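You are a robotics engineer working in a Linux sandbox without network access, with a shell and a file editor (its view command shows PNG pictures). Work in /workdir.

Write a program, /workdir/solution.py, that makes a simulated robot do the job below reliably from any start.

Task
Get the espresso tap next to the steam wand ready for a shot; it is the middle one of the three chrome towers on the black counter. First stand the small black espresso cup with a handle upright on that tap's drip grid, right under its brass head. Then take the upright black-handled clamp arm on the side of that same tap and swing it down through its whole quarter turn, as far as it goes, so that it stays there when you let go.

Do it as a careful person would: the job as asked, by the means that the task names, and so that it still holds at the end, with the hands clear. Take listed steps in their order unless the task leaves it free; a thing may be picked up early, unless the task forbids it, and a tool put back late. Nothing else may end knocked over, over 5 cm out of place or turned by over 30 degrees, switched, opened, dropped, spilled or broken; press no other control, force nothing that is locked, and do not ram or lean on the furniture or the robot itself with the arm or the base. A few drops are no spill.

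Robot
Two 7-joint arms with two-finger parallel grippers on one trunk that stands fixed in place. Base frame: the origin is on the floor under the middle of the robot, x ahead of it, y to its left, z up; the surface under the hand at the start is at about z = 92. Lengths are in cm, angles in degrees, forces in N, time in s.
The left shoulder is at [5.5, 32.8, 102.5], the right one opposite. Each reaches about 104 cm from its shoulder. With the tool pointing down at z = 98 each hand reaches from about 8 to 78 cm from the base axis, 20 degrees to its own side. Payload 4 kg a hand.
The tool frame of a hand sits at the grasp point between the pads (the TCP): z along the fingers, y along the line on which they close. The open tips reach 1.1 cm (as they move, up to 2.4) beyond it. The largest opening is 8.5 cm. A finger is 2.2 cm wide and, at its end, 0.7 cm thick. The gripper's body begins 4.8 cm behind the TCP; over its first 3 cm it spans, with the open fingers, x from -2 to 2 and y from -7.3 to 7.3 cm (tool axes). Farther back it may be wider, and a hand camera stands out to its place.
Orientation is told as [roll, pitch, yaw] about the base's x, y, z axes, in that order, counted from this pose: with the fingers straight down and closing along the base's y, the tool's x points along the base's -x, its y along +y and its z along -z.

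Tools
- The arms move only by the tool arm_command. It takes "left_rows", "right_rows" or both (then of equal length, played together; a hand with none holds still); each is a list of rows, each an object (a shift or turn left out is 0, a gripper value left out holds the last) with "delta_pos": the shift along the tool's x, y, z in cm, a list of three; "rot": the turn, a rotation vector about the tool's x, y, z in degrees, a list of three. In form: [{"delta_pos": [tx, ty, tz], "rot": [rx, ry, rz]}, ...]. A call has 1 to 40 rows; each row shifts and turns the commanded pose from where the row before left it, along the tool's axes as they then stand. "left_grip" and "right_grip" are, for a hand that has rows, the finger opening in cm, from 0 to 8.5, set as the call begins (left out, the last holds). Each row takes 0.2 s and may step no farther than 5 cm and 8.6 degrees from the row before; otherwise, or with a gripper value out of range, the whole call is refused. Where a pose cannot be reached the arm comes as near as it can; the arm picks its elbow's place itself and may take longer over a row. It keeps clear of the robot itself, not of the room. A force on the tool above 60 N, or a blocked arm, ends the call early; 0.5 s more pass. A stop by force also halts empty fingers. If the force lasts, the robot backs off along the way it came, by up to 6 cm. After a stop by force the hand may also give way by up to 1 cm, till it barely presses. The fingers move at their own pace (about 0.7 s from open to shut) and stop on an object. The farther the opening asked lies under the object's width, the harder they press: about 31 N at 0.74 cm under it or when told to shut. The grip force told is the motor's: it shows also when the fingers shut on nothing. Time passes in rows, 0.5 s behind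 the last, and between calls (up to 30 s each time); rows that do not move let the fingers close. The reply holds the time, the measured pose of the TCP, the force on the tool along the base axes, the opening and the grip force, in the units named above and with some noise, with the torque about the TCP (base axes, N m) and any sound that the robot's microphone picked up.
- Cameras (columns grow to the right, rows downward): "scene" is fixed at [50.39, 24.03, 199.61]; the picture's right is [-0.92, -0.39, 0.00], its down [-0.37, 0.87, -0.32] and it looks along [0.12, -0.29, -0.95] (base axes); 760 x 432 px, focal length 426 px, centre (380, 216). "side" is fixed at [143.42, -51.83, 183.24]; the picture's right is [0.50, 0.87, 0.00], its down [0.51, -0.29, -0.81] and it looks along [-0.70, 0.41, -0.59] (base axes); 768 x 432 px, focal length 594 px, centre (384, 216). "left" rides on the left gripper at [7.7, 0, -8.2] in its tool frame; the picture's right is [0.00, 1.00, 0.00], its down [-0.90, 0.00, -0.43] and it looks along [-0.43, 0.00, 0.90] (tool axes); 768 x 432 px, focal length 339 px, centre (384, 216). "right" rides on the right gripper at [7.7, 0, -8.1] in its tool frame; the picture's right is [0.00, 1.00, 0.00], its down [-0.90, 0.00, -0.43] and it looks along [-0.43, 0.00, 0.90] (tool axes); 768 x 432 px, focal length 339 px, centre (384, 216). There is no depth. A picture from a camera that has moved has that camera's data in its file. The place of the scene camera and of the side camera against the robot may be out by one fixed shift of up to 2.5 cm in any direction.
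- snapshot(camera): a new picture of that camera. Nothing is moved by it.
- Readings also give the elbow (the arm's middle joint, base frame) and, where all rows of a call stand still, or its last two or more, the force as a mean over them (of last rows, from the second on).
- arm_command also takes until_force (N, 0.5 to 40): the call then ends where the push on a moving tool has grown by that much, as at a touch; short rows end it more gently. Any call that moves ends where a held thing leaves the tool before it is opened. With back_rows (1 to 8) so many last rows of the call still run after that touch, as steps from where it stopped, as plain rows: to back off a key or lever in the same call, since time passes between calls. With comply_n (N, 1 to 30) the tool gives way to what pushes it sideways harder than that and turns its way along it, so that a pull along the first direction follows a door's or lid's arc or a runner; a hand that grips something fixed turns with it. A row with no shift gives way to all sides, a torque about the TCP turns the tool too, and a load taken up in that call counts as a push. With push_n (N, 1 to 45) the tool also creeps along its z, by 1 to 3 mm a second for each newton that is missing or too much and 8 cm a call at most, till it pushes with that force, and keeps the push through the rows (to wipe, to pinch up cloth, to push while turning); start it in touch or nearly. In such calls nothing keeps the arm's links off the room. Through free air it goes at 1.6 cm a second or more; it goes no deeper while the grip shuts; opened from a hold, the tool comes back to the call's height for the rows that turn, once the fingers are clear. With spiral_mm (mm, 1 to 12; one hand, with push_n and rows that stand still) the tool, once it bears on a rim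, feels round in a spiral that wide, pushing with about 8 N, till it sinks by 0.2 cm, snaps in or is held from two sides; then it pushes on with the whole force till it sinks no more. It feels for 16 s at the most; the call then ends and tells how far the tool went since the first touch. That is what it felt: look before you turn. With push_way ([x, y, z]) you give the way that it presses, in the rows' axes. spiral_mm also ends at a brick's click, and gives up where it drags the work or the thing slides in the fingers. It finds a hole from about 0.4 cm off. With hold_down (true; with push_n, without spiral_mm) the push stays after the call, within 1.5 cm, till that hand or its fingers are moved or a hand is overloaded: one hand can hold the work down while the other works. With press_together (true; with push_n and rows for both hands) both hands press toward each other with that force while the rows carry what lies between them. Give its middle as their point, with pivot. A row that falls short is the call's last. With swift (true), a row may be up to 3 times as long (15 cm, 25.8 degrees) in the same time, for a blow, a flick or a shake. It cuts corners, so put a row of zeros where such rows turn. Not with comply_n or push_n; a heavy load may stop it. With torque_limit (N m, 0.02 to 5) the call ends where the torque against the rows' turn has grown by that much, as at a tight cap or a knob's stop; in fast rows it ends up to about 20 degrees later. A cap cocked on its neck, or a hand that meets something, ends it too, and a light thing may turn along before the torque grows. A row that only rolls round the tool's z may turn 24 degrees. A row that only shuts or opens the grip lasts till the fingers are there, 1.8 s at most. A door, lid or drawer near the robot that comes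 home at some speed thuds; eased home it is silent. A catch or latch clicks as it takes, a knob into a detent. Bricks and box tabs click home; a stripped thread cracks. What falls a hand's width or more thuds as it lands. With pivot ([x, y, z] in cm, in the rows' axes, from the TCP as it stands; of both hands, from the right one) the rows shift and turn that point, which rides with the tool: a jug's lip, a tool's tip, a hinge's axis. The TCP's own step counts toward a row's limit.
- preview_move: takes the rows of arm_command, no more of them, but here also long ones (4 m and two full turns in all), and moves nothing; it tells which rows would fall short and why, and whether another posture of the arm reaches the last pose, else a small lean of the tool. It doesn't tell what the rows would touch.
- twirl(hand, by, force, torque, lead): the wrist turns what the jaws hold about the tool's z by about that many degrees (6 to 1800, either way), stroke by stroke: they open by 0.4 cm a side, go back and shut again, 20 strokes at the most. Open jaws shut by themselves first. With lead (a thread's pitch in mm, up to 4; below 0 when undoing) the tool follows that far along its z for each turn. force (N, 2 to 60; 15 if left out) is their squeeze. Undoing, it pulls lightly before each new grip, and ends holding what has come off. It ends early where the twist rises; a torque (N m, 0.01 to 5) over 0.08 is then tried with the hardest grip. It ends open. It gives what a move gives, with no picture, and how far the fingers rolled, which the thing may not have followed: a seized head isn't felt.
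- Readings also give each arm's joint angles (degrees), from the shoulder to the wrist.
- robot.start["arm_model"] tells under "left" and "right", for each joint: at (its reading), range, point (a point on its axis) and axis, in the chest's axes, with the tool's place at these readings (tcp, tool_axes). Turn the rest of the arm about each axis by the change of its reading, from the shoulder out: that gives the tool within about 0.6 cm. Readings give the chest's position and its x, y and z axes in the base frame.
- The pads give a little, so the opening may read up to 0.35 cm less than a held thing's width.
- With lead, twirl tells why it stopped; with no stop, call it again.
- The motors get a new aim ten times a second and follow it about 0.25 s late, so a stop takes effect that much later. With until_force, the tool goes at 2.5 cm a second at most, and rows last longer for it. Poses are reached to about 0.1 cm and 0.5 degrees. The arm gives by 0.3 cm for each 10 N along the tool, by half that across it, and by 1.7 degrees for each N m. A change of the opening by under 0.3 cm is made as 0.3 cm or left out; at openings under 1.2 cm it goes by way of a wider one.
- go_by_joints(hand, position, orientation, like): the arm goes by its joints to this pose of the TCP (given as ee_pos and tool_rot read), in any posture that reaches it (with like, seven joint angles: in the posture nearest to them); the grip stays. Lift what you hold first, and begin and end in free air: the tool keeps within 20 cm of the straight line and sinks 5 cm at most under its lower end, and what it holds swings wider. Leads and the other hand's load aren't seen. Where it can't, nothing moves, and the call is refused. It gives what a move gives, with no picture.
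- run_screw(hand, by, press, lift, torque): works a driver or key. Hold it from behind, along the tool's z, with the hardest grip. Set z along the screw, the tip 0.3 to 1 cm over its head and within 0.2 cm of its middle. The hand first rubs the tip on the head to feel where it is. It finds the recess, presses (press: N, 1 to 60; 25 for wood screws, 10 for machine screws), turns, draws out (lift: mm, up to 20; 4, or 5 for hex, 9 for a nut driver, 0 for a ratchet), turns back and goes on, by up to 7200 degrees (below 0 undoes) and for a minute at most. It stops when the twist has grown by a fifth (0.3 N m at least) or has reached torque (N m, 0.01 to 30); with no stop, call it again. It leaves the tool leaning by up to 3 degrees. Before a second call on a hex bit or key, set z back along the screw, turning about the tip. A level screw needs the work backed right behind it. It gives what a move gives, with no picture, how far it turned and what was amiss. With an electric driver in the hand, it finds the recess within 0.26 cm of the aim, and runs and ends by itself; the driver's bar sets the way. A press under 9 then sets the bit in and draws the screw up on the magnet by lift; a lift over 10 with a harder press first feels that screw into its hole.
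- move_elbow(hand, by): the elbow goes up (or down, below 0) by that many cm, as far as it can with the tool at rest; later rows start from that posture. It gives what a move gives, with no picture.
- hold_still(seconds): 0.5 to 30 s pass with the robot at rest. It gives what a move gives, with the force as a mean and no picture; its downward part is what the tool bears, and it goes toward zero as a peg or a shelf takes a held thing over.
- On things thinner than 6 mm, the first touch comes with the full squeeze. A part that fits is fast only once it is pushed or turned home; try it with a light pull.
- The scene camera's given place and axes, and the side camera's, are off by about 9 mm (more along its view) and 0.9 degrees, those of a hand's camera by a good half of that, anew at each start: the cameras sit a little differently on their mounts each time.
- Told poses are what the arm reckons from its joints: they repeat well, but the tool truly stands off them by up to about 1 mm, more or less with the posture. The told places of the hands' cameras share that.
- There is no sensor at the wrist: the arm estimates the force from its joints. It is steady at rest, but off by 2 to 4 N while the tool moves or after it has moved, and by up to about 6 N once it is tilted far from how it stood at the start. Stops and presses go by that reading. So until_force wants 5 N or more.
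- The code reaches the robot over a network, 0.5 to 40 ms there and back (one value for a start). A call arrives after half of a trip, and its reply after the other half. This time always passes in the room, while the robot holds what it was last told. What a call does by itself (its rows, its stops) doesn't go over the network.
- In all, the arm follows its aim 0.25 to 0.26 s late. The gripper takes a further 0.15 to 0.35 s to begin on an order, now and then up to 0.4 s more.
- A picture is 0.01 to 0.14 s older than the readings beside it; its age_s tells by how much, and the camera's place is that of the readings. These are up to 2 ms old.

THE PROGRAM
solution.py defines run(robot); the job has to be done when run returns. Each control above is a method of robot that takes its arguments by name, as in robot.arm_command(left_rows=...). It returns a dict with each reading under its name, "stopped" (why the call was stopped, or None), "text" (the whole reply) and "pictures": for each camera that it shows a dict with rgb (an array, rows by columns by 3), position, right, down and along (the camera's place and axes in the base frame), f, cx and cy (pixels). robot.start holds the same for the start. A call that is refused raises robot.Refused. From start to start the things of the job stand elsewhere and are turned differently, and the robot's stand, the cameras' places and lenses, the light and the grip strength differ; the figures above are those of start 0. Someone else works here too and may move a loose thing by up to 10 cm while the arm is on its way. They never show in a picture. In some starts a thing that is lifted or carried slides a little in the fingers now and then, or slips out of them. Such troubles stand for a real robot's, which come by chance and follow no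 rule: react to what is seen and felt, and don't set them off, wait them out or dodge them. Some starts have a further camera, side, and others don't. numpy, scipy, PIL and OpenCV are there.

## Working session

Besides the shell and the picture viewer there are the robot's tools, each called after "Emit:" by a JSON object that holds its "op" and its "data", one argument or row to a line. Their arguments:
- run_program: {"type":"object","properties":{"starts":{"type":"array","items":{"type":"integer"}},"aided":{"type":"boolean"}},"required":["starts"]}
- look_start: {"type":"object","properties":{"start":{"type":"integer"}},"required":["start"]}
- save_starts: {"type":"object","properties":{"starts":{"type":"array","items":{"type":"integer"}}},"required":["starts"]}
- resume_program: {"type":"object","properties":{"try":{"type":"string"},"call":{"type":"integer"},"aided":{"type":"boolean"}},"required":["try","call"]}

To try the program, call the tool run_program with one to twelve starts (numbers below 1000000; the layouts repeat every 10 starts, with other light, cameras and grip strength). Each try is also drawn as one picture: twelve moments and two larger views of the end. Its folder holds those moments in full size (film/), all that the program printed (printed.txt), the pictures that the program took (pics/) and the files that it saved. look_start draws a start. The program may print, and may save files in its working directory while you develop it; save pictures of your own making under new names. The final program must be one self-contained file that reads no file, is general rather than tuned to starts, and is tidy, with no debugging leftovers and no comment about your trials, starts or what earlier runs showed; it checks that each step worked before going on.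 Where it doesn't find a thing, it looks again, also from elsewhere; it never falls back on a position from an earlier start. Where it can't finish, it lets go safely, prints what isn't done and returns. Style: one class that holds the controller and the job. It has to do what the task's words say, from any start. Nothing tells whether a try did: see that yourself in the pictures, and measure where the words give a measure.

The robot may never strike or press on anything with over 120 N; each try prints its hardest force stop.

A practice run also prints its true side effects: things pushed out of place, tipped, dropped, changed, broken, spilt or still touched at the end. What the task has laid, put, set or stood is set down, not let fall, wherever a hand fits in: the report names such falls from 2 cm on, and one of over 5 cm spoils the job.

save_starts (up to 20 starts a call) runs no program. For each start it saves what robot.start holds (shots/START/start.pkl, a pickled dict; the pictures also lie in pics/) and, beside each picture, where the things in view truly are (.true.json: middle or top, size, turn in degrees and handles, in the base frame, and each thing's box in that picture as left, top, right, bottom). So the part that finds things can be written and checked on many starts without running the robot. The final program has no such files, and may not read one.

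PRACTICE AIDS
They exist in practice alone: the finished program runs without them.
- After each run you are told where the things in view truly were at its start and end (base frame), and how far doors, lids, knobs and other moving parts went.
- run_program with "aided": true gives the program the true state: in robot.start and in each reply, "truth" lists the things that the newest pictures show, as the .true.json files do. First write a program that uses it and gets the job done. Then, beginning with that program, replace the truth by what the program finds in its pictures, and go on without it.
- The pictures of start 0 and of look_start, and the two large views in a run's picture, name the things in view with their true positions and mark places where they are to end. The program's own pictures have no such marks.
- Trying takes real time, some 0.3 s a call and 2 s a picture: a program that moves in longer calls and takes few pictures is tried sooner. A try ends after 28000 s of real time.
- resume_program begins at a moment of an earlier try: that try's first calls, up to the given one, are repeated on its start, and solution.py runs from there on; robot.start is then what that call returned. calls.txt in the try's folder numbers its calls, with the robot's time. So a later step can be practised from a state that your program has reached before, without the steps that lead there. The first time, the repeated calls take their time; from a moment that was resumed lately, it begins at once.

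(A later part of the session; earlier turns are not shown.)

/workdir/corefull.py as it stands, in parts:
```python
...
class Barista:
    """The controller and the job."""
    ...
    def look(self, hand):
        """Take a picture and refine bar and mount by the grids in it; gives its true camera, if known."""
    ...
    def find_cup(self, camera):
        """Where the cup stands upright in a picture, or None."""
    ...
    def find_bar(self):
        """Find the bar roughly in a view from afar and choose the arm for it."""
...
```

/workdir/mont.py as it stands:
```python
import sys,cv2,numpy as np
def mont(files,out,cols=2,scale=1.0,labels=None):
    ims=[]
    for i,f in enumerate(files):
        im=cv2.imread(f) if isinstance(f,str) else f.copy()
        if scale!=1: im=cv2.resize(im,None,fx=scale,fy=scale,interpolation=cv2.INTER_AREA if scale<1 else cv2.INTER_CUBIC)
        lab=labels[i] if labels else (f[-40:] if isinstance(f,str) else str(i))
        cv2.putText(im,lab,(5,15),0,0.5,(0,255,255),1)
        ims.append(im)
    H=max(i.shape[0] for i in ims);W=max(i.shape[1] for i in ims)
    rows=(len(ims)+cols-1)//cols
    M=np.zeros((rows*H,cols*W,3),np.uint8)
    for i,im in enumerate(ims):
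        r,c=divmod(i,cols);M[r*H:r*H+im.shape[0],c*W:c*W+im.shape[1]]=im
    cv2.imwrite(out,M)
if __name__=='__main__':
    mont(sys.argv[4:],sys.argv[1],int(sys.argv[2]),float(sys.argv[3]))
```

```bash
cd /workdir; cat rest.py
```

```text
    # ---- Seeing ----

    def camera(self, picture, correction=np.zeros(6), bar=None):
        """A picture's camera in the bar frame, shifted and turned by a correction in its own axes."""
        bar = self.bar if bar is None else bar
        back = turn("z", -bar[3])
        axes = back @ np.column_stack([picture["right"], picture["down"], picture["along"]])
        if "grey" not in picture:
            picture["grey"] = picture["rgb"].astype(np.float32).mean(2)
        return SimpleNamespace(
            place=back @ (picture["position"] - bar[:3]) + axes @ correction[:3],
            axes=axes @ Rotation.from_rotvec(correction[3:], degrees=True).as_matrix(),
            f=picture["f"], middle=np.array([picture["cx"], picture["cy"]]), grey=picture["grey"])

    def spot_bar(self, picture):
        """Rough place of the bar from the three ribbed patches of its drip grids, with a score."""
        cell = RIB_PITCH / 6
        points = sheet((70, 0), (50, 125), cell)
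        image, seen = sample(self.camera(picture, bar=np.array([0, 0, GRID_HEIGHT, 0])), points)
        ribbed = cv2.blur(ribs(image, cell, 0.06) * seen, (6, 6))
        ribbed = np.minimum(ribbed, np.minimum(np.roll(ribbed, 6, 1), np.roll(ribbed, -6, 1)))
        ribbed = np.clip(5 * ribbed[::4, ::4], 0, 1).astype(np.float32)
        ribbed[::8, ::8] += 0.1  # keeps the correlation defined where the picture is blank
        window, best = sheet((-2, 6), (24, 42), 4 * cell), (0, None)
        for yaw in range(-20, 21, 2):
            x, y, _ = np.moveaxis(window @ turn("z", yaw), -1, 0)
            patches = sum((abs(x - gx) < 7.8) & (abs(y - gy) < 5.6) for gx, gy in GRIDS).astype(np.float32)
            _, score, _, (j, i) = cv2.minMaxLoc(cv2.matchTemplate(ribbed, patches, cv2.TM_CCOEFF_NORMED))
            if score > best[0]:
                best = score, np.r_[(points[4 * i, 4 * j] - window[0, 0])[:2], GRID_HEIGHT, yaw]
        return best

    @staticmethod
    def match_grid(camera, middle, half, reach, offset=(0, 0, 0), whole=False):
        """How far a patch of the grid pattern appears from its place, and how well it fits."""
        cell = RIB_PITCH / 12
        points, margin = sheet(middle, half, cell), round(reach / cell)
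        wanted = sum(grid_pattern(points + (a, b, 0)) for a, b in product((-cell / 4, cell / 4), repeat=2)) / 4
        wanted = cv2.GaussianBlur(wanted, (0, 0), 1.3)
        wide = sheet(middle, cell * (np.array(points.shape[:2]) // 2 + margin), cell)
        image, seen = sample(camera, wide + offset)
        if seen[margin:-margin, margin:-margin].mean() < (0.5 if whole else 0.99):
            return np.zeros(3), 0.0
        if whole:
            image, wanted = ribs(image, cell, 0.12), ribs(wanted, cell, 0.12)
            image[::8, ::8] += 0.1
        fit = cv2.matchTemplate(image, wanted, cv2.TM_CCOEFF_NORMED)
        _, score, _, (j, i) = cv2.minMaxLoc(fit)
        if not (0 < i < 2 * margin and 0 < j < 2 * margin):
            return np.zeros(3), 0.0
        di, dj = ((a - c) / (2 * (a - 2 * b + c) - 1e-9) for a, b, c in (fit[i - 1:i + 2, j], fit[i, j - 1:j + 2]))
        return np.array([i + di - margin, j + dj - margin, 0]) * cell + offset, score

    def grid_marks(self, camera, grids=GRIDS, offset=(0, 0, 0)):
        """Points of the drip grids, the pixels at which they are seen, and how well all of them fit."""
        marks = SimpleNamespace(points=[], pixels=[], score=0.0)
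        for grid, dx, dy in product(grids, (-7, 0, 7), (-5, 0, 5)):
            point = np.array([grid[0] + dx, grid[1] + dy, 0])
            shift, fit = self.match_grid(camera, point[:2], (2.0, 2.2), 0.5, offset)
            if fit > 0.7:
                marks.points.append(point)
                marks.pixels.append(project(camera, point + shift))
                marks.score += fit - 0.6
        return marks

    def adjust(self, hand, picture, marks):
        """Fit the bar's place, both cameras' mounts and each view's own small error to old and new marks."""
        new = SimpleNamespace(hand=hand, picture=picture, own=np.zeros(6), **vars(marks))
        views = self.views[:3] + self.views[3:][-5:] + [new]

        def unpack(values):
            return values[:4], dict(zip(HANDS, values[4:16].reshape(2, 6))), values[16:].reshape(-1, 6)

        def errors(values):
            bar, mounts, own = unpack(values)
            seen = [project(self.camera(view.picture, mounts[view.hand] + extra, bar), view.points) - view.pixels
                    for view, extra in zip(views, own)]
            return np.concatenate([(bar[2:3] - GRID_HEIGHT) / 0.2, values[4:16] / 0.6, values[16:] / 0.1,
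                                   np.concatenate(seen).ravel() / 0.3])

        guess = np.concatenate([self.bar, *self.mounts.values(), *(view.own for view in views)])
        fit = least_squares(errors, guess, loss="soft_l1", f_scale=2.0, max_nfev=25, ftol=1e-4)
        bar, mounts, own = unpack(fit.x)
        pixel_error = 0.3 * np.sqrt(np.mean(fit.fun[-2 * len(marks.points):] ** 2))
        return SimpleNamespace(
            bar=bar, mounts=mounts, views=views, own=own, camera=self.camera(picture, mounts[hand] + own[-1], bar),
            sound=pixel_error < 0.8 and abs(mounts[hand]).max() < 3 and abs(own[-1]).max() < 0.5)

    def first_guesses(self, hand, picture):
        """Cameras that fit one grid each; a partly covered grid may match some ribs too far."""
        def matches(camera):
            return [self.match_grid(camera, grid, (9.5, 8.5), 4 if self.views else 8, whole=True) for grid in GRIDS]

        changes = product((0, -0.7, 0.7, -1.4, 1.4), (0,) if self.views else np.arange(-6, 6.1, 1.5))
        camera = max((self.camera(picture, self.mounts[hand], self.bar + (0, 0, *change)) for change in changes),
                     key=lambda tried: sum(score for _, score in matches(tried)))
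        for grid, (offset, score) in zip(GRIDS, matches(camera)):
            marks = self.grid_marks(camera, [grid], offset)
            if score > 0.35 and len(marks.points) > 3:
                yield self.adjust(hand, picture, marks).camera

    def picture(self, camera):
        return dict(self.robot.snapshot(camera=camera)["pictures"][camera])

    def look(self, hand):
        """Take a picture and refine bar and mount by the grids in it; gives its true camera, if known."""
        picture = self.picture(hand)
        known = sum(view.hand == hand for view in self.views)
        camera = self.camera(picture, self.mounts[hand]) if known else None
        guesses = [camera] if known else []
        guesses += self.first_guesses(hand, picture) if known < 3 else []
        marks = max(map(self.grid_marks, guesses), key=lambda found: found.score, default=None)
        if marks and len(marks.points) > (3 if known > 2 else 8):
            fit = self.adjust(hand, picture, marks)
            if fit.sound:
                camera, self.bar, self.mounts = fit.camera, fit.bar, fit.mounts
                self.views.append(fit.views[-1])
                for view, own in zip(fit.views, fit.own):
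                    view.own = own
        return camera

    @staticmethod
    def fit_lining(camera, guess):
        """How well the cup's white inside fits near a guess (0 if not at all), and its middle in space."""
        rays, radii = heading(np.arange(0, 360, 6.0)), np.arange(1.8, 4.0, 0.04)
        middle, radius = np.array(guess, float), LINING_RADIUS
        for width in (0.8, 0.35):
            image, seen = sample(camera, middle + rays[:, None] * radii[:, None])
            drop = -np.gradient(cv2.GaussianBlur(image, (9, 1), 1.5), axis=1) * (abs(radii - radius) < width)
            sharp = seen.all(1) & (drop.max(1) > 0.02 * np.median(image[:, 0]))
            if sharp.sum() < 30:
                return 0, None
            edge = (middle + rays * radii[drop.argmax(1), None])[sharp, :2]
            fit = least_squares(lambda v: np.linalg.norm(edge - v[:2], axis=1) - v[2],
                                [*middle[:2], radius], loss="cauchy", f_scale=0.06)
            middle[:2], radius = fit.x[:2], fit.x[2]
        on_circle = (abs(fit.fun) < 0.15).sum()
        if on_circle < 34 or not 2.2 < radius < 3.6:
            return 0, None
        middle = camera.place + (middle - camera.place) * LINING_RADIUS / radius
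        toward = np.degrees(np.arctan2(*(camera.place - middle)[1::-1]))
        inside, _ = sample(camera, middle + rays[:, None] * np.linspace(0.3, 2.3, 6)[:, None])
        wall, _ = sample(camera, middle + 2.9 * heading(toward + np.linspace(-50, 50, 11))[:, None]
                         - np.outer((1, 1.6, 2.2, 2.8), (0, 0, 1)))
        white = np.median(inside)
        if np.median(wall) > (0.75 if on_circle > 44 else 0.42) * white or np.percentile(inside, 15) < 0.65 * white:
            return 0, None
        return on_circle, middle

    def find_cup(self, camera):
        """Where the cup stands upright in a picture, or None."""
        points = sheet((-10, 17), (26, 34), 0.15, LINING_HEIGHT)
        image, seen = sample(camera, points)
        shade = np.log(image + 15)
        radius = np.linalg.norm(sheet((0, 0), (3.4, 3.4), 0.15), axis=-1)

        def mean(values, mask):
            return cv2.filter2D(values.astype(np.float32), -1, mask / mask.sum())

        inside = mean(shade, radius < 2.5)
        spread = np.sqrt((mean(shade ** 2, radius < 2.5) - inside ** 2).clip(0))
        score = (inside - mean(shade, (radius > 3) & (radius < 3.4)) - spread) * (mean(seen, radius < 3.4) > 0.9)
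        best, place = 0, None
        for _ in range(14):
            _, peak, _, (j, i) = cv2.minMaxLoc(score)
            score[max(0, i - 15):i + 15, max(0, j - 15):j + 15] = 0
            fit, middle = self.fit_lining(camera, points[i, j]) if peak > 0.1 else (0, None)
            if fit > best:
                scale = (camera.place[2] - LINING_HEIGHT) / (camera.place[2] - middle[2])
                if 0.94 < scale < 1.08:
                    best, place = fit, (camera.place + (middle - camera.place) * scale) * (1, 1, 0)
        return place

    @staticmethod
    def handle_votes(camera, place):
        """For each direction, how well the picture's edges run along a handle that points there."""
        line = CubicSpline(np.linspace(0, 1, len(HANDLE_LINE)), HANDLE_LINE)(np.linspace(0, 1, 25))
        tube = place + heading(DIRECTIONS)[:, None] * line[:, :1] + line[:, 1:] * (0, 0, 1)
        sight = (tube - place)[..., None, :] + unit(camera.place - tube)[..., None, :] * np.arange(0.2, 9, 0.3)[:, None]
        body = np.interp(sight[..., 2], (0, 2, CUP_HEIGHT), (2.1, 2.8, CUP_RADIUS), right=0)
        visible = (np.hypot(sight[..., 0], sight[..., 1]) > body).all(-1)
        scale = camera.f / np.linalg.norm(place + (0, 0, 3) - camera.place)
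        slopes = np.gradient(scale * cv2.GaussianBlur(np.log(camera.grey + 20), (0, 0), max(0.6, 0.05 * scale)))
        pixels = project(camera, tube) - 0.5
        steps = np.gradient(pixels, axis=1)
        along = unit(steps)
        across = along[..., ::-1] * (1, -1)
        fit = 0
        for side in (-1, 1):
            spots = (pixels + side * scale * np.linspace(0.1, 0.45, 4)[:, None, None, None] * across).astype(np.float32)
            slope = np.array([np.dstack([cv2.remap(s.astype(np.float32), spot, None, cv2.INTER_LINEAR)
                                         for s in slopes[::-1]]) for spot in spots])
            crosswise, lengthwise = (((slope * way).sum(-1) ** 2).mean(0) for way in (across, along))
            fit = fit + (crosswise - lengthwise) / (crosswise + lengthwise + 0.06) / 2
        return ((fit - 0.4) * np.linalg.norm(steps, axis=-1) / scale * visible).sum(1)

    def watch_cup(self, hand):
        """Take a picture and note the cup's place and the signs of its handle; True if it is seen."""
        camera = self.look(hand)
        place = None if camera is None else self.find_cup(camera)
        if place is None:
            return False
        votes = self.handle_votes(camera, place)
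        if self.cup is not None and np.linalg.norm(place - self.cup.place) < 0.7:
            votes = votes + self.cup.votes
        self.cup = SimpleNamespace(place=place, votes=votes)
        return True

    def held_foot(self, hand):
        place, axes = self.pose(hand)
        return place + axes @ self.seat

    def cup_slide(self, hand, last):
        """How far the held cup is off its seat in the fingers: as last if hidden, None if not there."""
        due = self.held_foot(hand) + (0, 0, LINING_HEIGHT)
        fit, middle = self.fit_lining(self.camera(self.picture(hand), self.mounts[hand]), due)
        if fit:
            return middle - due
        return last if self.hidden(hand, self.held_foot(hand)) else None

    @staticmethod
    def find_lever(camera):
        """How far the clamp arm is swung down, by the even disc at its end; None if that isn't seen."""
        rings = heading(np.arange(0, 360, 10.0))[:, None] * np.array([0.25, 0.5, 0.68, 0.98])[:, None]
        best, found = 2.0, None
        for angle, aside in product(np.arange(-3, LEVER_TRAVEL + 4), np.linspace(-0.3, 0.3, 7)):
            disc = LEVER_PIVOT + (rings + (0, aside, LEVER_LENGTH)) @ turn("y", LEVER_LEAN - angle).T
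            image, seen = sample(camera, disc)
            shade = np.log(image + 20)
            rim = np.sqrt(abs(shade[:, 3] - shade[:, 2]).clip(0, 0.3)).mean() ** 2
            score = rim / (shade[:, :3].std() + 0.03)
            if score > best and seen.all():
                best, found = score, angle
        return found

    def watch_lever(self, hand):
        """Take a picture and note the clamp arm's angle; True if it is seen."""
        camera = self.look(hand)
        angle = None if camera is None else self.find_lever(camera)
        if angle is not None:
            self.lever_angle = angle
        return angle is not None

    # ---- Moving ----

    def follow(self, hand, poses, step=1.5, swing=3.0, start=None, **options):
        """Move the tool straight through poses; True if it got to the last without being stopped."""
        places, axes = route([start or self.pose(hand)] + list(poses), step, swing)
        rows = [{"delta_pos": ((p1 - p0) @ r0).tolist(),
                 "rot": Rotation.from_matrix(r0.T @ r1).as_rotvec(degrees=True).tolist()}
                for p0, p1, r0, r1 in zip(places, places[1:], axes, axes[1:])]
        for first in range(0, len(rows), 40):
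            self.readings = self.robot.arm_command(**{f"{hand}_rows": rows[first:first + 40]}, **options)
            if self.readings["stopped"]:
                return False
        return np.linalg.norm(self.pose(hand)[0] - places[-1]) < 0.8

    def grip(self, hand, opening):
        if abs(self.opening(hand) - opening) > 0.3:
            self.readings = self.robot.arm_command(**{f"{hand}_rows": [{}] * 4, f"{hand}_grip": opening})

    def posture_gaps(self, hand, postures):
        """For each posture, the least distance of hand and arm from everything else."""
        tool = self.forward(hand, postures)[:2]
        return np.minimum(self.hand_gaps(tool, self.opening(hand), self.loose_solids()), self.arm_gaps(hand, postures))

    def free_between(self, hand, a, b, margin):
        """Whether the arm keeps its distance, or gains it, while its joints turn evenly from a to b."""
        turned = np.linspace(0, abs(b - a).max(), int(abs(b - a).max() / 4) + 3)
        gaps = self.posture_gaps(hand, np.linspace(a, b, len(turned)))
        wanted = np.minimum(gaps[0] + turned / 25, gaps[-1] + turned[::-1] / 25)
        return (gaps > wanted.clip(1.0, margin) - 0.6).all()

    def stops_between(self, hand, start, goal, margin):
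        """The postures through which the joints can turn freely from start to goal, or None."""
        if self.free_between(hand, start, goal, margin):
            return [goal]
        raised = [(start + goal) / 2 + (0, -lean, 0, fold, 0, 0, 0) for lean, fold in product((10, 20, 35), (0, 12))]
        drawn_in = [(base, lean, 0, elbow, 0, wrist, 0) for base, lean, elbow, wrist in product(
            (goal[0], goal[0] / 2, 0), (15, -10), (100, 125), (-30, 25, 65))]
        nearby = [end + np.random.default_rng(0).normal(0, spread, (40, 7))
                  for end, spread in product((start, goal), (10, 25))]
        low, high = self.arms[hand].limits
        vias = np.vstack([raised, drawn_in, *nearby]).clip(low + 5, high - 5)
        vias = vias[(vias[:, 3] > 20) & (self.posture_gaps(hand, vias) > margin)]
        trees = [[start]], [[goal]]
        for via in sorted(vias, key=lambda via: np.linalg.norm(via - start) + np.linalg.norm(via - goal)):
            paths = []
            for tree in trees:
                nearest = min(tree, key=lambda path: np.linalg.norm(path[-1] - via))
                path = next((path + [via] for path in (tree[0], nearest)
                             if self.free_between(hand, path[-1], via, margin)), None)
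                if path:
                    tree.append(path)
                    paths.append(path)
            if len(paths) == 2:
                return paths[0][1:] + paths[1][-2::-1]
        return None

    def travel(self, hand, goals, margin=4.0):
        """Go by the joints to the first of these postures that has a free way; True if there."""
        for goal in goals:
            stops = self.stops_between(hand, self.joints(hand), goal, margin)
            if stops and all(self.swing_joints(hand, stop) for stop in stops):
                self.readings = self.robot.hold_still(seconds=0.5)
                return True
        return False

    def swing_joints(self, hand, goal):
        """Turn the joints to a posture in hops short enough to keep to the way that was checked."""
        now = self.joints(hand)
        hops = np.linspace(now, goal, int(abs(goal - now).max() / 45) + 2)[1:]
        to_base = turn("z", self.bar[3])
        for posture, place, axes in zip(hops, *self.forward(hand, hops)[:2]):
            try:
                self.readings = self.robot.go_by_joints(
                    hand=hand, position=(to_base @ place + self.bar[:3]).tolist(), like=posture.tolist(),
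                    orientation=Rotation.from_matrix(to_base @ axes @ DOWN).as_euler("xyz", degrees=True).tolist())
            except self.robot.Refused:
                return False
            if self.readings["stopped"]:
                return False
        return True

    def view_from(self, hand, target, yaw, distance, margin=3.0):
        """Bring the hand's camera to see a place on the counter from about this direction."""
        for off, farther, height in product((0, 8, -8), (0, 4, -3, 8), (10, 14, 18)):
            pose = np.array([*target[:2], height]) - (distance + farther) * heading(yaw + off), aim(yaw + off, 10)
            if self.hand_gaps((pose[0][None], pose[1][None]), OPEN, self.loose_solids())[0] > margin:
                postures = self.postures(hand, pose)
                if len(postures) and self.travel(hand, postures[self.arm_gaps(hand, postures) > margin][:2], margin):
                    return True
        return False
```

```bash
cd /workdir; cat job.py tail.py dev.py mk.sh
```

```text
    def back_off(self, hand):
        """Let go and, if the hand is close to something, draw it back by the freest way."""
        if self.seat is not None:
            self.set_down(hand)
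        self.grip(hand, OPEN)
        pose = self.pose(hand)

        def freedom(way):
            path = route([pose] + way)
            gap = self.hand_gaps(path, OPEN, self.loose_solids(cup=False))[2:].min()
            return gap > 0, len(self.rehearse(hand, self.joints(hand)[None], path)), min(0.4, gap)

        if self.hand_gaps(route([pose]), OPEN, self.loose_solids())[0] < 2.5:
            ways = [self.approach(pose)[1::-1], [shifted(pose, 9)], [shifted(pose, 3, 7)], [shifted(pose, 6)]]
            self.follow(hand, max(ways, key=freedom), 1.0)

    # ---- The job ----

    def find_bar(self):
        """Find the bar roughly in a view from afar and choose the arm for it."""
        pictures = self.readings["pictures"]
        for attempt in range(4):
            score, bar = max((self.spot_bar(dict(picture)) for picture in pictures.values()), key=lambda spot: spot[0])
            if score > 0.45:
                self.bar = bar
                self.hand = HANDS[int(bar[1] < 14)]
                return
            for hand in HANDS if attempt < 2 else ():
                place, axes = self.pose(hand)
                self.follow(hand, [(place + (0, 0, 2), turn("y", -15) @ axes)], until_force=10)
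            pictures = {name: self.picture(name) for name in pictures}
        raise Unfinished("the espresso bar was not found")

    def survey(self, hand):
        """Look at the drip grids from three sides, which tells where bar and camera really are."""
        for yaw, y in ((15, 18), (-15, 18), (45, 18), (0, 0), (-15, 0), (45, 0), (0, 18), (30, 18), (60, 18)):
            known = sum(view.hand == hand for view in self.views)
            if known < 3 and self.view_from(hand, (-2, y), yaw, 26, margin=4 if self.views else 7):
                self.watch_cup(hand)
        if not any(view.hand == hand for view in self.views):
            raise Unfinished("the drip grids were not recognised")

    def locate_cup(self, hand):
        """Look at the cup from close by; where it isn't seen, from other sides and from afar."""
        last = GRIDS[0] if self.cup is None else self.cup.place
        views = [(last, yaw, 15) for yaw in (25, 0, 55, -25)]
        views += [((-8, y), yaw, 20) for yaw, y in product((20, -15, 45), (30, 0, 15))]
        if not any(self.view_from(hand, *view) and self.watch_cup(hand) for view in views):
            raise Unfinished("the cup was not found standing upright")

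    def holds_cup(self, hand):
        return 5.7 < self.opening(hand) < 6.8

    def take_cup(self, hand, yaw, hold, leeway):
        """Close in on the cup with a look at each step, unless it has moved; True if it is then lifted."""
        expected = self.cup.place
        self.grip(hand, OPEN)
        for step in range(5):
            seen = self.watch_cup(hand)
            pose, approach = self.pose(hand), self.approach(self.cup_pose(self.cup.place, yaw, *hold))
            left = np.linalg.norm(approach[2][0] - pose[0])
            if left < 0.35 and (seen or step and self.hidden(hand, self.cup.place)):
                self.grip(hand, 4.5)
                if not self.holds_cup(hand):
                    return False
                self.seat = (self.cup.place - pose[0]) @ pose[1] * (1, 0, 1)
                return self.follow(hand, [shifted(pose, up=0.6 * LIFT)], 0.3)
            goal = approach[1 if left > 9 else 2]
            if not seen or np.linalg.norm(self.cup.place - expected) > leeway:
                return False
            if self.hand_gaps(route([pose, goal]), OPEN)[1:].min() < 0.25:
                return False
            if not self.follow(hand, [goal], 0.5, until_force=10):
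                return False
        return False

    def set_down(self, hand):
        """Lower the held cup till it stands, and let go."""
        foot = self.held_foot(hand)
        if self.opening(hand) > 4.8:
            self.follow(hand, [shifted(self.pose(hand), up=-foot[2] - 0.6)], 0.12, until_force=5)
        self.grip(hand, OPEN)
        self.seat, self.cup = None, SimpleNamespace(place=foot * (1, 1, 0), votes=0 * DIRECTIONS)

    def carry_cup(self, hand, plan):
        """Carry the cup in short legs with a look after each; where it slides, take it anew."""
        slide = np.zeros(3)
        for place, axes in list(zip(*route(plan.carry, 2.8, 12)))[1:]:
            if not self.follow(hand, [(place, axes)], 0.5, until_force=10):
                return
            slide = self.cup_slide(hand, slide)
            if slide is None or np.linalg.norm(slide) > 0.7 or not self.holds_cup(hand):
                slide = np.zeros(3)
                self.set_down(hand)
                if not self.take_cup(hand, np.degrees(np.arctan2(axes[1, 2], axes[0, 2])), plan.hold, 2.5):
                    return
        place, axes = self.pose(hand)
        miss = (self.held_foot(hand) + slide) * (1, 1, 0)
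        path = route([(place, axes), (place - miss, axes)])
        if 0.2 < np.linalg.norm(miss) < 1.5 and self.hand_gaps(path, self.opening(hand)).min() > 0.4:
            self.follow(hand, [(place - miss, axes)], 0.3, until_force=10)

    def plan_for_either_arm(self, planner):
        """A plan for the arm in use or else, once that is parked, for the other one."""
        plan, other = planner(self.hand), HANDS[self.hand == "left"]
        if plan is None and planner(other) and self.travel(self.hand, [self.arms[self.hand].at]):
            self.hand = other
            self.survey(other)
            plan = planner(other)
        return plan

    def stand_cup(self, tolerance=0.7):
        """Bring the cup under the head, planning anew whenever it is not where it should be."""
        self.locate_cup(self.hand)
        for limit in np.linspace(tolerance, UNDER_HEAD, 10):
            if np.linalg.norm(self.cup.place) < limit:
                return
            plan, hand = self.plan_for_either_arm(self.plan_cup), self.hand
            if plan is None:
                break
            if self.travel(hand, plan.postures) and self.take_cup(hand, plan.yaw, plan.hold, 1.0):
                self.carry_cup(hand, plan)
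            self.back_off(hand)
            if not self.watch_cup(hand):
                self.locate_cup(hand)
        if np.linalg.norm(self.cup.place) > UNDER_HEAD:
            raise Unfinished("the cup could not be brought under the head")

    def holds_lever(self, hand):
        return 1.0 < self.opening(hand) < 2.4

    def felt_angle(self, hand):
        """How far the clamp arm is swung down, by the place of the fingers that hold it."""
        place, axes = self.pose(hand)
        x, _, z = place + 0.7 * axes[:, 2] - LEVER_PIVOT
        return LEVER_LEAN - np.degrees(np.arctan2(x, z))

    def take_lever(self, hand, hold):
        """Go in on the clamp arm, a little below where it should stand, and shut; True if it is there."""
        if not self.follow(hand, [self.lever_pose(self.lever_angle + 2, *hold)], 0.5, until_force=10):
            return False
        self.grip(hand, 0)
        return self.holds_lever(hand)

    def pull_lever(self, hand, hold):
        """Swing the held clamp arm down till it follows no farther; True if that is at its stop."""
        asked, at_stop = self.lever_angle, False
        while asked < LEVER_TRAVEL + 25 and not at_stop:
            before = self.felt_angle(hand)
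            step = max(4.0, min(20.0, LEVER_TRAVEL - 6 - before))
            arc = [self.lever_pose(angle, *hold) for angle in np.linspace(asked, asked + step, 4)]
            self.follow(hand, arc[1:], 0.4, start=arc[0])
            asked += step
            if self.readings["stopped"] or not self.holds_lever(hand):
                return False
            self.lever_angle = self.felt_angle(hand)
            at_stop = self.lever_angle > LEVER_TRAVEL - 4 and self.felt_angle(hand) - before < 0.35 * step
        eased = self.lever_pose(self.felt_angle(hand) + 1, *hold)
        self.follow(hand, [eased], 0.4, start=self.lever_pose(asked, *hold))
        return at_stop

    def release_lever(self, hand):
        """Open the fingers and draw them straight off the clamp arm."""
        self.grip(hand, 3.8)
        self.follow(hand, [shifted(self.pose(hand), 9)], 1.0)

    def locate_lever(self, hand, hold):
        """Look at the clamp arm; where it isn't seen, from other places along its swing."""
        views = [shifted(self.lever_pose(angle, *hold), 12) for angle in (75, 40, 5)]
        return self.watch_lever(hand) or any(
            self.travel(hand, self.postures(hand, view)) and self.watch_lever(hand) for view in views)

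    def swing_lever(self):
        """Swing the clamp arm down to its stop, let go, and see or else feel that it has stayed there."""
        for _ in range(5):
            plan, hand = self.plan_for_either_arm(self.plan_lever), self.hand
            if plan is None:
                raise Unfinished("the clamp arm is out of reach")
            expected = self.lever_angle
            self.grip(hand, 4.5)
            if not self.travel(hand, plan.postures) or self.watch_lever(hand) and abs(self.lever_angle - expected) > 5:
                continue
            at_stop = self.take_lever(hand, plan.hold) and self.pull_lever(hand, plan.hold)
            self.release_lever(hand)
            stays_at = self.lever_angle if self.locate_lever(hand, plan.hold) else expected
            if at_stop and stays_at > LEVER_TRAVEL - 4:
                return
        raise Unfinished("the clamp arm could not be swung down to its stop")

    def work(self):
        """Do the job; where it can't be finished, let go and tell what is left."""
        steps = [(self.stand_cup, "standing the cup under the head"),
                 (self.swing_lever, "swinging the clamp arm down"),
                 (lambda: self.stand_cup(UNDER_HEAD), "making sure that the cup still stands there")]
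        try:
            self.find_bar()
            self.survey(self.hand)
            while steps:
                steps[0][0]()
                del steps[0]
            print("Done: the cup stands under the head and the clamp arm is down.")
        except (Unfinished, self.robot.Refused) as trouble:
            if self.hand:
                self.back_off(self.hand)
            print(f"Not done: {'; '.join(name for _, name in steps)}. Reason: {trouble}.")


def run(robot):
    Barista(robot).work()

import pickle, time as _t
np.set_printoptions(precision=2,suppress=True,linewidth=170)
_print=print
_log=[]
def log(*a):
    _log.append(' '.join(str(x) for x in a)); open('log.txt','a').write(_log[-1]+'\n')
class Logged:
    def __init__(s,r): s.r=r; s.start=r.start; s.Refused=r.Refused; s.truth=None
    def __getattr__(s,n):
        f=getattr(s.r,n)
        def g(**k):
            try: o=f(**k)
            except s.r.Refused as e:
                log('  REFUSED',n,e); _print('REFUSED',n); raise
            if 'truth' in o: s.truth=o['truth']
            h=k.get('hand') or ('left' if 'left_rows' in k else 'right' if 'right_rows' in k else None)
            if h and 'time' in o:
                log(f"  {o['time']:.1f} {n[:5]} {h[0]} {len(k.get(h+'_rows',[]))} {o[h+'_ee_pos']} F{o[h+'_wrist_force']} o{o[h+'_opening']} g{o[h+'_finger_force']} q{np.round(o[h+'_joint angles']).astype(int).tolist()}",
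                      ('like err %.1f'%abs(np.array(k['like'])-o[h+'_joint angles']).max()) if 'like' in k else '',('STOP '+o['stopped'][:110]) if o['stopped'] else '',[l for l in o['text'].split('\n') if 'sound' in l or 'hear' in l or 'short' in l] or '')
            return o
        return g
class Dev(Barista):
    def __init__(s,r):
        super().__init__(r); s.saved=[]
    def look(s,hand):
        n=len(s.views);c=super().look(hand)
        log('look',hand,'ok' if c else None,len(s.views[-1].points) if len(s.views)>n else 'NOMARKS','bar',s.bar,'mount',s.mounts[hand])
        if c:
            s.saved.append(dict(cam=SimpleNamespace(**{**vars(c),'grey':np.round(c.grey).astype(np.uint8)}),hand=hand,bar=s.bar.copy(),truth=s.robot.truth,pose=s.pose(hand),time=s.readings['time']))
            pickle.dump(s.saved,open('views.pkl','wb'))
        return c
    def watch_cup(s,hand):
        o=super().watch_cup(hand)
        t=[(t['centre'],t['yaw'],t['tilt']) for t in s.robot.truth or [] if t['name']=='espresso cup']
        log('CUP',o,s.cup and (s.cup.place[:2],float(wrap(DIRECTIONS[s.cup.votes.argmax()])),round(float(s.cup.votes.max()),1)),t)
        return o
def _trace(name):
    f=getattr(Barista,name)
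    def g(s,*a,**k):
        t=_t.process_time();o=f(s,*a,**k)
        r=o if not isinstance(o,SimpleNamespace) else {k:v for k,v in vars(o).items() if k not in ('postures','carry')}
        log('>>',name,r,'t=%.0f cpu=%.1f'%(s.readings['time'],_t.process_time()-t),'lever %.1f'%s.lever_angle if 'lever' in name else '')
        return o
    setattr(Dev,name,g)
for _n in 'find_bar survey locate_cup view_from travel plan_cup take_cup cup_slide carry_cup set_down stand_cup plan_lever watch_lever take_lever pull_lever swing_lever'.split(): _trace(_n)
def run(robot):
    Dev(Logged(robot)).work()
cd /workdir; cat core.py rest.py job.py > corefull.py
if [ "$1" = final ]; then cat corefull.py tail.py > solution.py; else cat corefull.py dev.py > solution.py; fi
python3 -c "import solution"
```

Emit:
{"op": "save_starts", "data": {
  "starts": [54,42]
}}

```text
shots/54: start.pkl, pics/000_scene.true.json, pics/000_right.true.json, pics/000_left.true.json, pics/000_side.true.json
shots/42: start.pkl, pics/000_scene.true.json, pics/000_right.true.json, pics/000_left.true.json, pics/000_side.true.json
```

```bash
cd /workdir; cat runs/018_start54/pics/066_right.json; ls runs; cat sim.py; cat ed.py lg.py
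```

```text
{"position": [35.05, -2.76, 119.28], "right": [0.3463, -0.9381, 0.0022], "down": [-0.5432, -0.2024, -0.8148], "along": [0.7648, 0.281, -0.5797], "f": 339.2, "cx": 384.0, "cy": 216.0, "age_s": 0.035}002_start0
003_start0
004_start2
005_start2
006_start2
007_start0
007_start1
007_start3
007_start4
007_start5
008_start2
009_start10
009_start11
009_start16
009_start17
010_start11
011_start11
011_start12
011_start13
012_start20
012_start21
012_start24
012_start25
012_start28
012_start29
013_start2
013_start4
013_start5
013_start6
013_start8
014_start30
014_start31
014_start32
014_start33
014_start34
014_start35
015_start36
015_start37
015_start38
015_start39
015_start40
015_start41
015_start42
015_start43
015_start44
015_start45
016_start0
016_start1
016_start3
016_start5
017_start40
017_start41
017_start42
018_start46
018_start47
018_start48
018_start49
018_start50
018_start51
018_start52
018_start53
018_start54
018_start55
"""Kinematic harness: no pictures, true cup, random moves and slides."""
from corefull import *
import pickle,time,sys,copy
np.set_printoptions(precision=1,suppress=True,linewidth=170)
L=[(73,-8.5,73.1,28.4,-107),(73,21.5,72.9,58.7,-142),(78,-23.5,77.7,10.8,27),(78,6.5,74.2,43.8,74),(68,-23.5,63.9,11.8,173),(68,46.5,71.1,79.2,4),(73,31.5,67.9,60.4,115),(73,31.5,75.1,63.8,97),(78,26.5,73.5,59.5,-8),(73,-38.5,73,-3.6,48)]
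class Refused(Exception): pass
class Fake:
    Refused=Refused
    def __init__(s,lay,rng,slide):
        s.start=pickle.load(open(f'shots/{lay}/start.pkl','rb')); s.r=dict(s.start); s.rng=rng; s.slide_p=slide
        s.k=Barista(SimpleNamespace(start=s.start)); x,y,cx,cy,h=L[lay%10]; s.k.bar=np.array([x,y,92.3,0.])
        s.cup=np.array([cx-x,cy-y,0])-1.3*heading(h); s.h=h; s.held=None; s.off=np.zeros(3); s.notes=[]; s.calls=0; s.mingap=9; s.slides=0; s.hops=0
    def put(s,hand,q):
        p,a=[v[0] for v in s.k.forward(hand,q[None])[:2]]
        s.r=dict(s.r); s.r[hand+'_joint angles']=q.tolist(); s.r[hand+'_ee_pos']=(p+s.k.bar[:3]).tolist()
        s.r[hand+'_tool_rot']=Rotation.from_matrix(a@DOWN).as_euler('xyz',degrees=True).tolist(); s.r['stopped']=None; s.k.readings=s.r
        g=s.k.hand_gaps((p[None],a[None]),s.r[hand+'_opening'])[0]; s.mingap=min(s.mingap,g)
        if s.held is not None:
            s.cup=p+a@s.held[0]; s.h=s.held[1]+np.degrees(np.arctan2(a[1,2],a[0,2]))
        else:
            b=hand_balls(s.r[hand+'_opening']); w=p+b[:,:3]@a.T-s.cup
            d=np.hypot((np.hypot(w[:,0],w[:,1])-3.1).clip(0),(w[:,2]-5.55).clip(0))-b[:,3]
            if d.min()<-0.15 and 'touch' not in s.notes: s.notes.append('touch')
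        return p,a
    def arm_command(s,**k):
        s.calls+=1; hand='left' if 'left_rows' in k else 'right'; s.k.readings=s.r
        p,a=s.k.pose(hand); q=s.k.joints(hand)
        if hand+'_grip' in k:
            o=k[hand+'_grip']; loc=(s.cup+(0,0,4.4)-p)@a; s.r=dict(s.r)
            if o<6 and abs(loc[1])<1.2 and -2<loc[2]<2.9 and abs(loc[0])<2.5:
                s.r[hand+'_opening']=6.2; s.held=[(s.cup-p)@a*(1,0,1),s.h-np.degrees(np.arctan2(a[1,2],a[0,2]))]
            else:
                s.r[hand+'_opening']=max(o,1.7); 
                if s.held is not None: s.held=None; s.cup=s.cup*(1,1,0)
        for row in k[hand+'_rows']:
            p=p+a@np.array(row.get('delta_pos',(0,0,0))); a=a@Rotation.from_rotvec(row.get('rot',(0,0,0)),degrees=True).as_matrix()
            qq,m=s.k.inverse(hand,q[None],(p,a),5); q=qq[0]
            if m[0]>0.4 and 'short' not in s.notes: s.notes.append('short')
            s.put(hand,q)
        if s.held is not None and s.cup[2]>0.5 and s.slides<3 and s.rng.random()<s.slide_p:
            s.held[0]=s.held[0]+np.array([-1.1,0,s.rng.uniform(-.5,1)]); s.slides+=1; s.put(hand,q)
        return s.r
    def go_by_joints(s,hand,like,**k):
        s.calls+=1; s.hops+=1
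        for q in np.linspace(s.r[hand+'_joint angles'],like,8): s.put(hand,q)
        return s.r
    def hold_still(s,**k): return s.r
class Sim(Barista):
    moved=False; move_to=None; verbose=False
    def find_bar(s): s.bar=s.robot.k.bar.copy(); s.hand=HANDS[int(s.bar[1]<14)]
    def look(s,hand): s.views.append(SimpleNamespace(hand=hand,pose=s.pose(hand)))
    def visible(s,hand):
        p,a=s.pose(hand); ax=a@np.array([[0,1,0],[-.9,0,-.43],[-.43,0,.9]]).T
        cam=SimpleNamespace(place=p+a@LENS,axes=ax,f=339,middle=np.array([384,216]))
        rim=s.robot.cup+(0,0,5.35)+2.85*heading(np.arange(0,360,15.)); px=project(cam,rim)
        ok=((px>0)&(px<(768,432))).all(1)
        ok&=s.gap(np.linspace(cam.place,rim,60).swapaxes(0,1),0.01)>0
        return ok.mean()>0.72
    def watch_cup(s,hand):
        s.look(hand)
        if not s.visible(hand): return False
        s.cup=SimpleNamespace(place=s.robot.cup*(1,1,0)+s.robot.rng.normal(0,.05,3)*(1,1,0),votes=-abs(wrap(DIRECTIONS-s.robot.h))/30); return True
    def take_cup(s,hand,*a):
        if s.move_to is not None and not s.moved: s.moved=True; s.robot.cup=s.move_to
        return super().take_cup(hand,*a)
    def cup_slide(s,hand,last):
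        return s.robot.cup-s.held_foot(hand) if s.visible(hand) else last if s.hidden(hand,s.held_foot(hand)) else None
    def pull_lever(s,hand,hold):
        s.follow(hand,[s.lever_pose(a,*hold) for a in np.linspace(s.lever_angle,85,10)]); s.lever_angle=85
        if s.late: s.robot.cup=s.robot.cup+heading(s.robot.rng.uniform(0,360))*s.robot.rng.uniform(1.3,4); s.late=False
        return True
    late=True
    def watch_lever(s,hand): return s.robot.rng.random()<0.5
def trace(name):
    f=getattr(Sim,name)
    def g(s,*a,**k):
        t=time.process_time();o=f(s,*a,**k); dt=time.process_time()-t
        if s.verbose: print('  ',name,o if not isinstance(o,SimpleNamespace) else {k:v for k,v in vars(o).items() if k not in ('postures','carry')},'cpu %.1f'%dt,s.robot.cup,s.pose(s.hand)[0])
        if name=='travel' and not o and len(a[1]) and 'notravel' not in s.robot.notes: s.robot.notes.append('notravel')
        return o
    setattr(Sim,name,g)
for n in 'view_from travel plan_cup take_cup carry_cup locate_cup plan_lever back_off watch_cup'.split(): trace(n)
def one(seed,slide=0.05,move=True,verbose=False):
    import io,contextlib
    rng=np.random.default_rng(seed); r=Fake(seed%10,rng,slide); b=Sim(r); b.verbose=verbose; c0=r.cup.copy()
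    while move:
        m=r.cup+heading(rng.uniform(0,360))*rng.uniform(4,10)
        if b.gap(np.array([[m+(0,0,3.3),m+(0,0,3.3)+3.9*heading(r.h)]]),np.array([3.3,1.6]))[0]>0.2: b.move_to=m; break
    t=time.time(); out=io.StringIO()
    if verbose: b.work()
    else:
        with contextlib.redirect_stdout(out): b.work()
    ok=out.getvalue().startswith('Done')
    return ok,f"{seed} {b.hand[0]} to {None if b.move_to is None else b.move_to[:2]} h{L[seed%10][4]} end {r.cup[:2]} slides {r.slides} calls {r.calls} hops {r.hops} gap {r.mingap:.2f} {r.notes} cpu {time.time()-t:.0f} {'' if ok else out.getvalue()[-60:].strip()}",r
def job(seed):
    ok,line,r=one(seed,*ARGS); return ok,line,bool(r.notes) or r.mingap<0.2
if __name__=='__main__':
    if sys.argv[1]=='v': print(one(int(sys.argv[2]),float(sys.argv[3]),int(sys.argv[4]),True)[1])
    else:
        from multiprocessing import Pool
        ARGS=(float(sys.argv[3]),int(sys.argv[4]))
        res=Pool(2).map(job,range(int(sys.argv[1]),int(sys.argv[2])),1)
        for ok,line,odd in res:
            if not ok or odd or len(res)<=10: print(line)
        print(sum(r[0] for r in res),'of',len(res))
def sub(f, old, new):
    s=open(f).read(); assert s.count(old)==1,(f,old[:60],s.count(old)); open(f,'w').write(s.replace(old,new))
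def cut(f, a, b, new):
    s=open(f).read(); i=s.index(a); j=s.index(b,i) if b else len(s); open(f,'w').write(s[:i]+new+s[j:])
import sys,re
for f in sys.argv[1:]:
    print('==',f); out=[]; o=''
    for l in open(f+'/log.txt'):
        l=l.strip()
        m=re.search(r' o([\d.]+) g',l)
        if m: o=m.group(1)
        if l.startswith('>> cup_slide'):
            v=re.findall(r'-?\d+\.\d*',l.split('t=')[0]); out.append(('.' if max(abs(float(x)) for x in v)<0.25 else '(%s|%s)'%(','.join('%.1f'%float(x) for x in v),o)) if v else '(None|%s)'%o)
        elif l.startswith('CUP'): 
            v=re.findall(r'-?\d+\.\d*',l); out.append('C'+l.split()[1][0]+'['+','.join('%.1f'%float(x) for x in v[:2])+']')
        elif l.startswith('>>') and l.split()[1] not in ('view_from','travel','survey','find_bar','stand_cup','swing_lever','carry_cup','locate_cup'): out.append(re.sub(r" cpu=\S+|[{}']|np.float64",'',l[3:]).strip()+';')
        elif 'STOP' in l: out.append('STOP@z%s'%re.search(r'([\d.]+)\] F',l).group(1))
        elif 'REFUSED' in l or l.startswith('>> travel False') and 'cpu=0.0' not in l: out.append(l[:40]) if not out or out[-1][:10]!=l[:10] else 0
    print(' '.join(out).replace('. .','..').replace('. .','..'))
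```

```bash
cd /workdir; cat > rp.py <<'E'
"""Replay the hand pictures of a run through look()/find_cup."""
from corefull import *
import pickle,json,glob,sys,os
np.set_printoptions(precision=2,suppress=True,linewidth=170)
def load(f):
    j=json.load(open(f[:-4]+'.json')); j={k:np.array(v) if isinstance(v,list) else v for k,v in j.items()}
    j['rgb']=cv2.imread(f)[...,::-1].copy(); return j
def replay(run,start):
    st=pickle.load(open(f'shots/{start}/start.pkl','rb'))
    b=Barista(SimpleNamespace(start=st)); b.find_bar(); out=[]
    for f in sorted(glob.glob(f'{run}/pics/*_{b.hand}.png'))[1:]:
        b.picture=lambda cam,f=f: load(f)
        c=b.look(b.hand); out.append((f,c))
    return b,out
if __name__=='__main__':
    b,out=replay(sys.argv[1],int(sys.argv[2]))
    print(b.bar)
    for f,c in out: print(f[-13:],c and c.place,c and b.find_cup(c))
    pickle.dump(out,open('v/'+os.path.basename(sys.argv[1])+'.pkl','wb'))
E
export OMP_NUM_THREADS=1 OPENBLAS_NUM_THREADS=1; python3 rp.py runs/018_start54 54; python3 rp.py runs/017_start42 42
```

```text
[ 68.05 -23.54  92.29   0.05]
008_right.png [-34.29  24.9   23.18] [-3.15 35.19  0.  ]
020_right.png [-27.8   -8.2   27.19] [-3.04 35.24  0.  ]
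030_right.png [-33.7    8.5   19.18] None
035_right.png [-22.75  25.96  19.07] [-3.18 35.18  0.  ]
039_right.png [-19.57  25.67  18.8 ] [-3.17 35.13  0.  ]
041_right.png [-14.94  28.39  14.88] None
044_right.png [-25.19  22.38  20.23] None
047_right.png [-22.9   25.84  19.14] None
052_right.png [-24.99  35.09  19.17] None
060_right.png [-15.68  17.18  19.02] None
066_right.png [-33.14  20.83  27.16] [-12.63  50.14   0.  ]
[ 78.21 -23.55  92.24   0.02]
009_right.png [-32.06  11.93  23.82] [-1.47 33.83  0.  ]
014_right.png [-33.2   27.02  19.61] [-1.47 33.86  0.  ]
025_right.png [-28.04  -8.73  19.77] None
034_right.png [-22.    24.27  19.61] [-1.47 33.8   0.  ]
038_right.png [-20.04  27.19  19.28] [-1.48 33.82  0.  ]
041_right.png [-15.02  28.97  15.45] None
046_right.png [-21.93  24.39  19.66] None
051_right.png [-24.06  33.97  19.69] None
059_right.png [-14.53  15.45  23.69] None
065_right.png [-33.9   20.81  19.79] None
072_right.png [-32.31 -12.76  27.74] None
075_right.png [-29.74   3.67  27.72] None
082_right.png [-34.5   37.33  19.67] None
087_right.png [-34.54   7.42  19.65] None
090_right.png [-34.53  22.45  19.68] None
097_right.png [-27.6   10.61  19.76] None
101_right.png [-27.46 -19.44  19.76] None
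105_right.png [-30.35  -7.3   19.7 ] None
```

```bash
cd /workdir; export OMP_NUM_THREADS=1 OPENBLAS_NUM_THREADS=1; nproc; python3 - <<'E'
import glob,re,numpy as np
n=0
for r in sorted(glob.glob('runs/*')):
    try: L=open(r+'/log.txt').read().split('\n')
    except: continue
    n+=1
    prev=None
    for l in L:
        if l.startswith('>> take_cup True'): break
        if l.startswith('CUP True'):
            v=[float(x) for x in re.findall(r'-?\d+\.\d*',l)[:3]]
            if prev is not None and np.hypot(v[0]-prev[0],v[1]-prev[1])>2: print(r,prev,v,round(np.hypot(v[0]-prev[0],v[1]-prev[1]),1),round(np.degrees(np.arctan2(v[1]-prev[1],v[0]-prev[0]))))
            prev=v
print(n)
E
for s in 46 47 48 49 50 51 52 53 55; do echo $s $(wc -l < runs/018_start$s/calls.txt); done; time python3 sim.py 0 60 0.0 1
```

```text
1
runs/011_start12 [-1.47, 33.79, -9.0] [-3.56, 38.52, -39.0] 5.2 114
runs/012_start20 [0.21, 37.95, -105.0] [1.05, 44.31, -120.0] 6.4 82
runs/013_start6 [-4.75, 27.95, 114.0] [0.39, 36.02, 117.0] 9.6 58
runs/014_start30 [0.58, 38.0, -108.0] [-0.67, 34.01, -111.0] 4.2 -107
runs/015_start36 [-4.76, 27.96, 114.0] [0.35, 29.56, 111.0] 5.4 17
41
46 119
47 126
48 108
49 110
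50 116
51 114
52 118
53 112
55 114
11 l to [ 5.8 43.1] h-142 end [0. 0.] slides 0 calls 114 hops 33 gap -0.18 [] cpu 6 
30 r to [ 1.1 44.7] h-107 end [-0.1 -0.1] slides 0 calls 113 hops 40 gap -0.05 [] cpu 4 
34 r to [ 6.4 35.4] h173 end [ 6.4 35.4] slides 0 calls 19 hops 19 gap 2.52 [] cpu 4 there. Reason: the cup could not be brought under the head.
41 l to [ 7.2 44.4] h-142 end [ 7.2 44.4] slides 0 calls 18 hops 18 gap 3.91 [] cpu 3 there. Reason: the cup could not be brought under the head.
51 l to [ 6.4 35.9] h-142 end [ 6.4 35.9] slides 0 calls 18 hops 18 gap 3.91 [] cpu 4 there. Reason: the cup could not be brought under the head.
57 of 60
real	1m41.212s
user	3m17.244s
sys	0m1.828s
```

```bash
cd /workdir; python3 mont.py v/s42.png 3 0.66 runs/017_start42/pics/{038,041,046,051,059,065,082,090,097}_right.png
```

```text
(no output)
```

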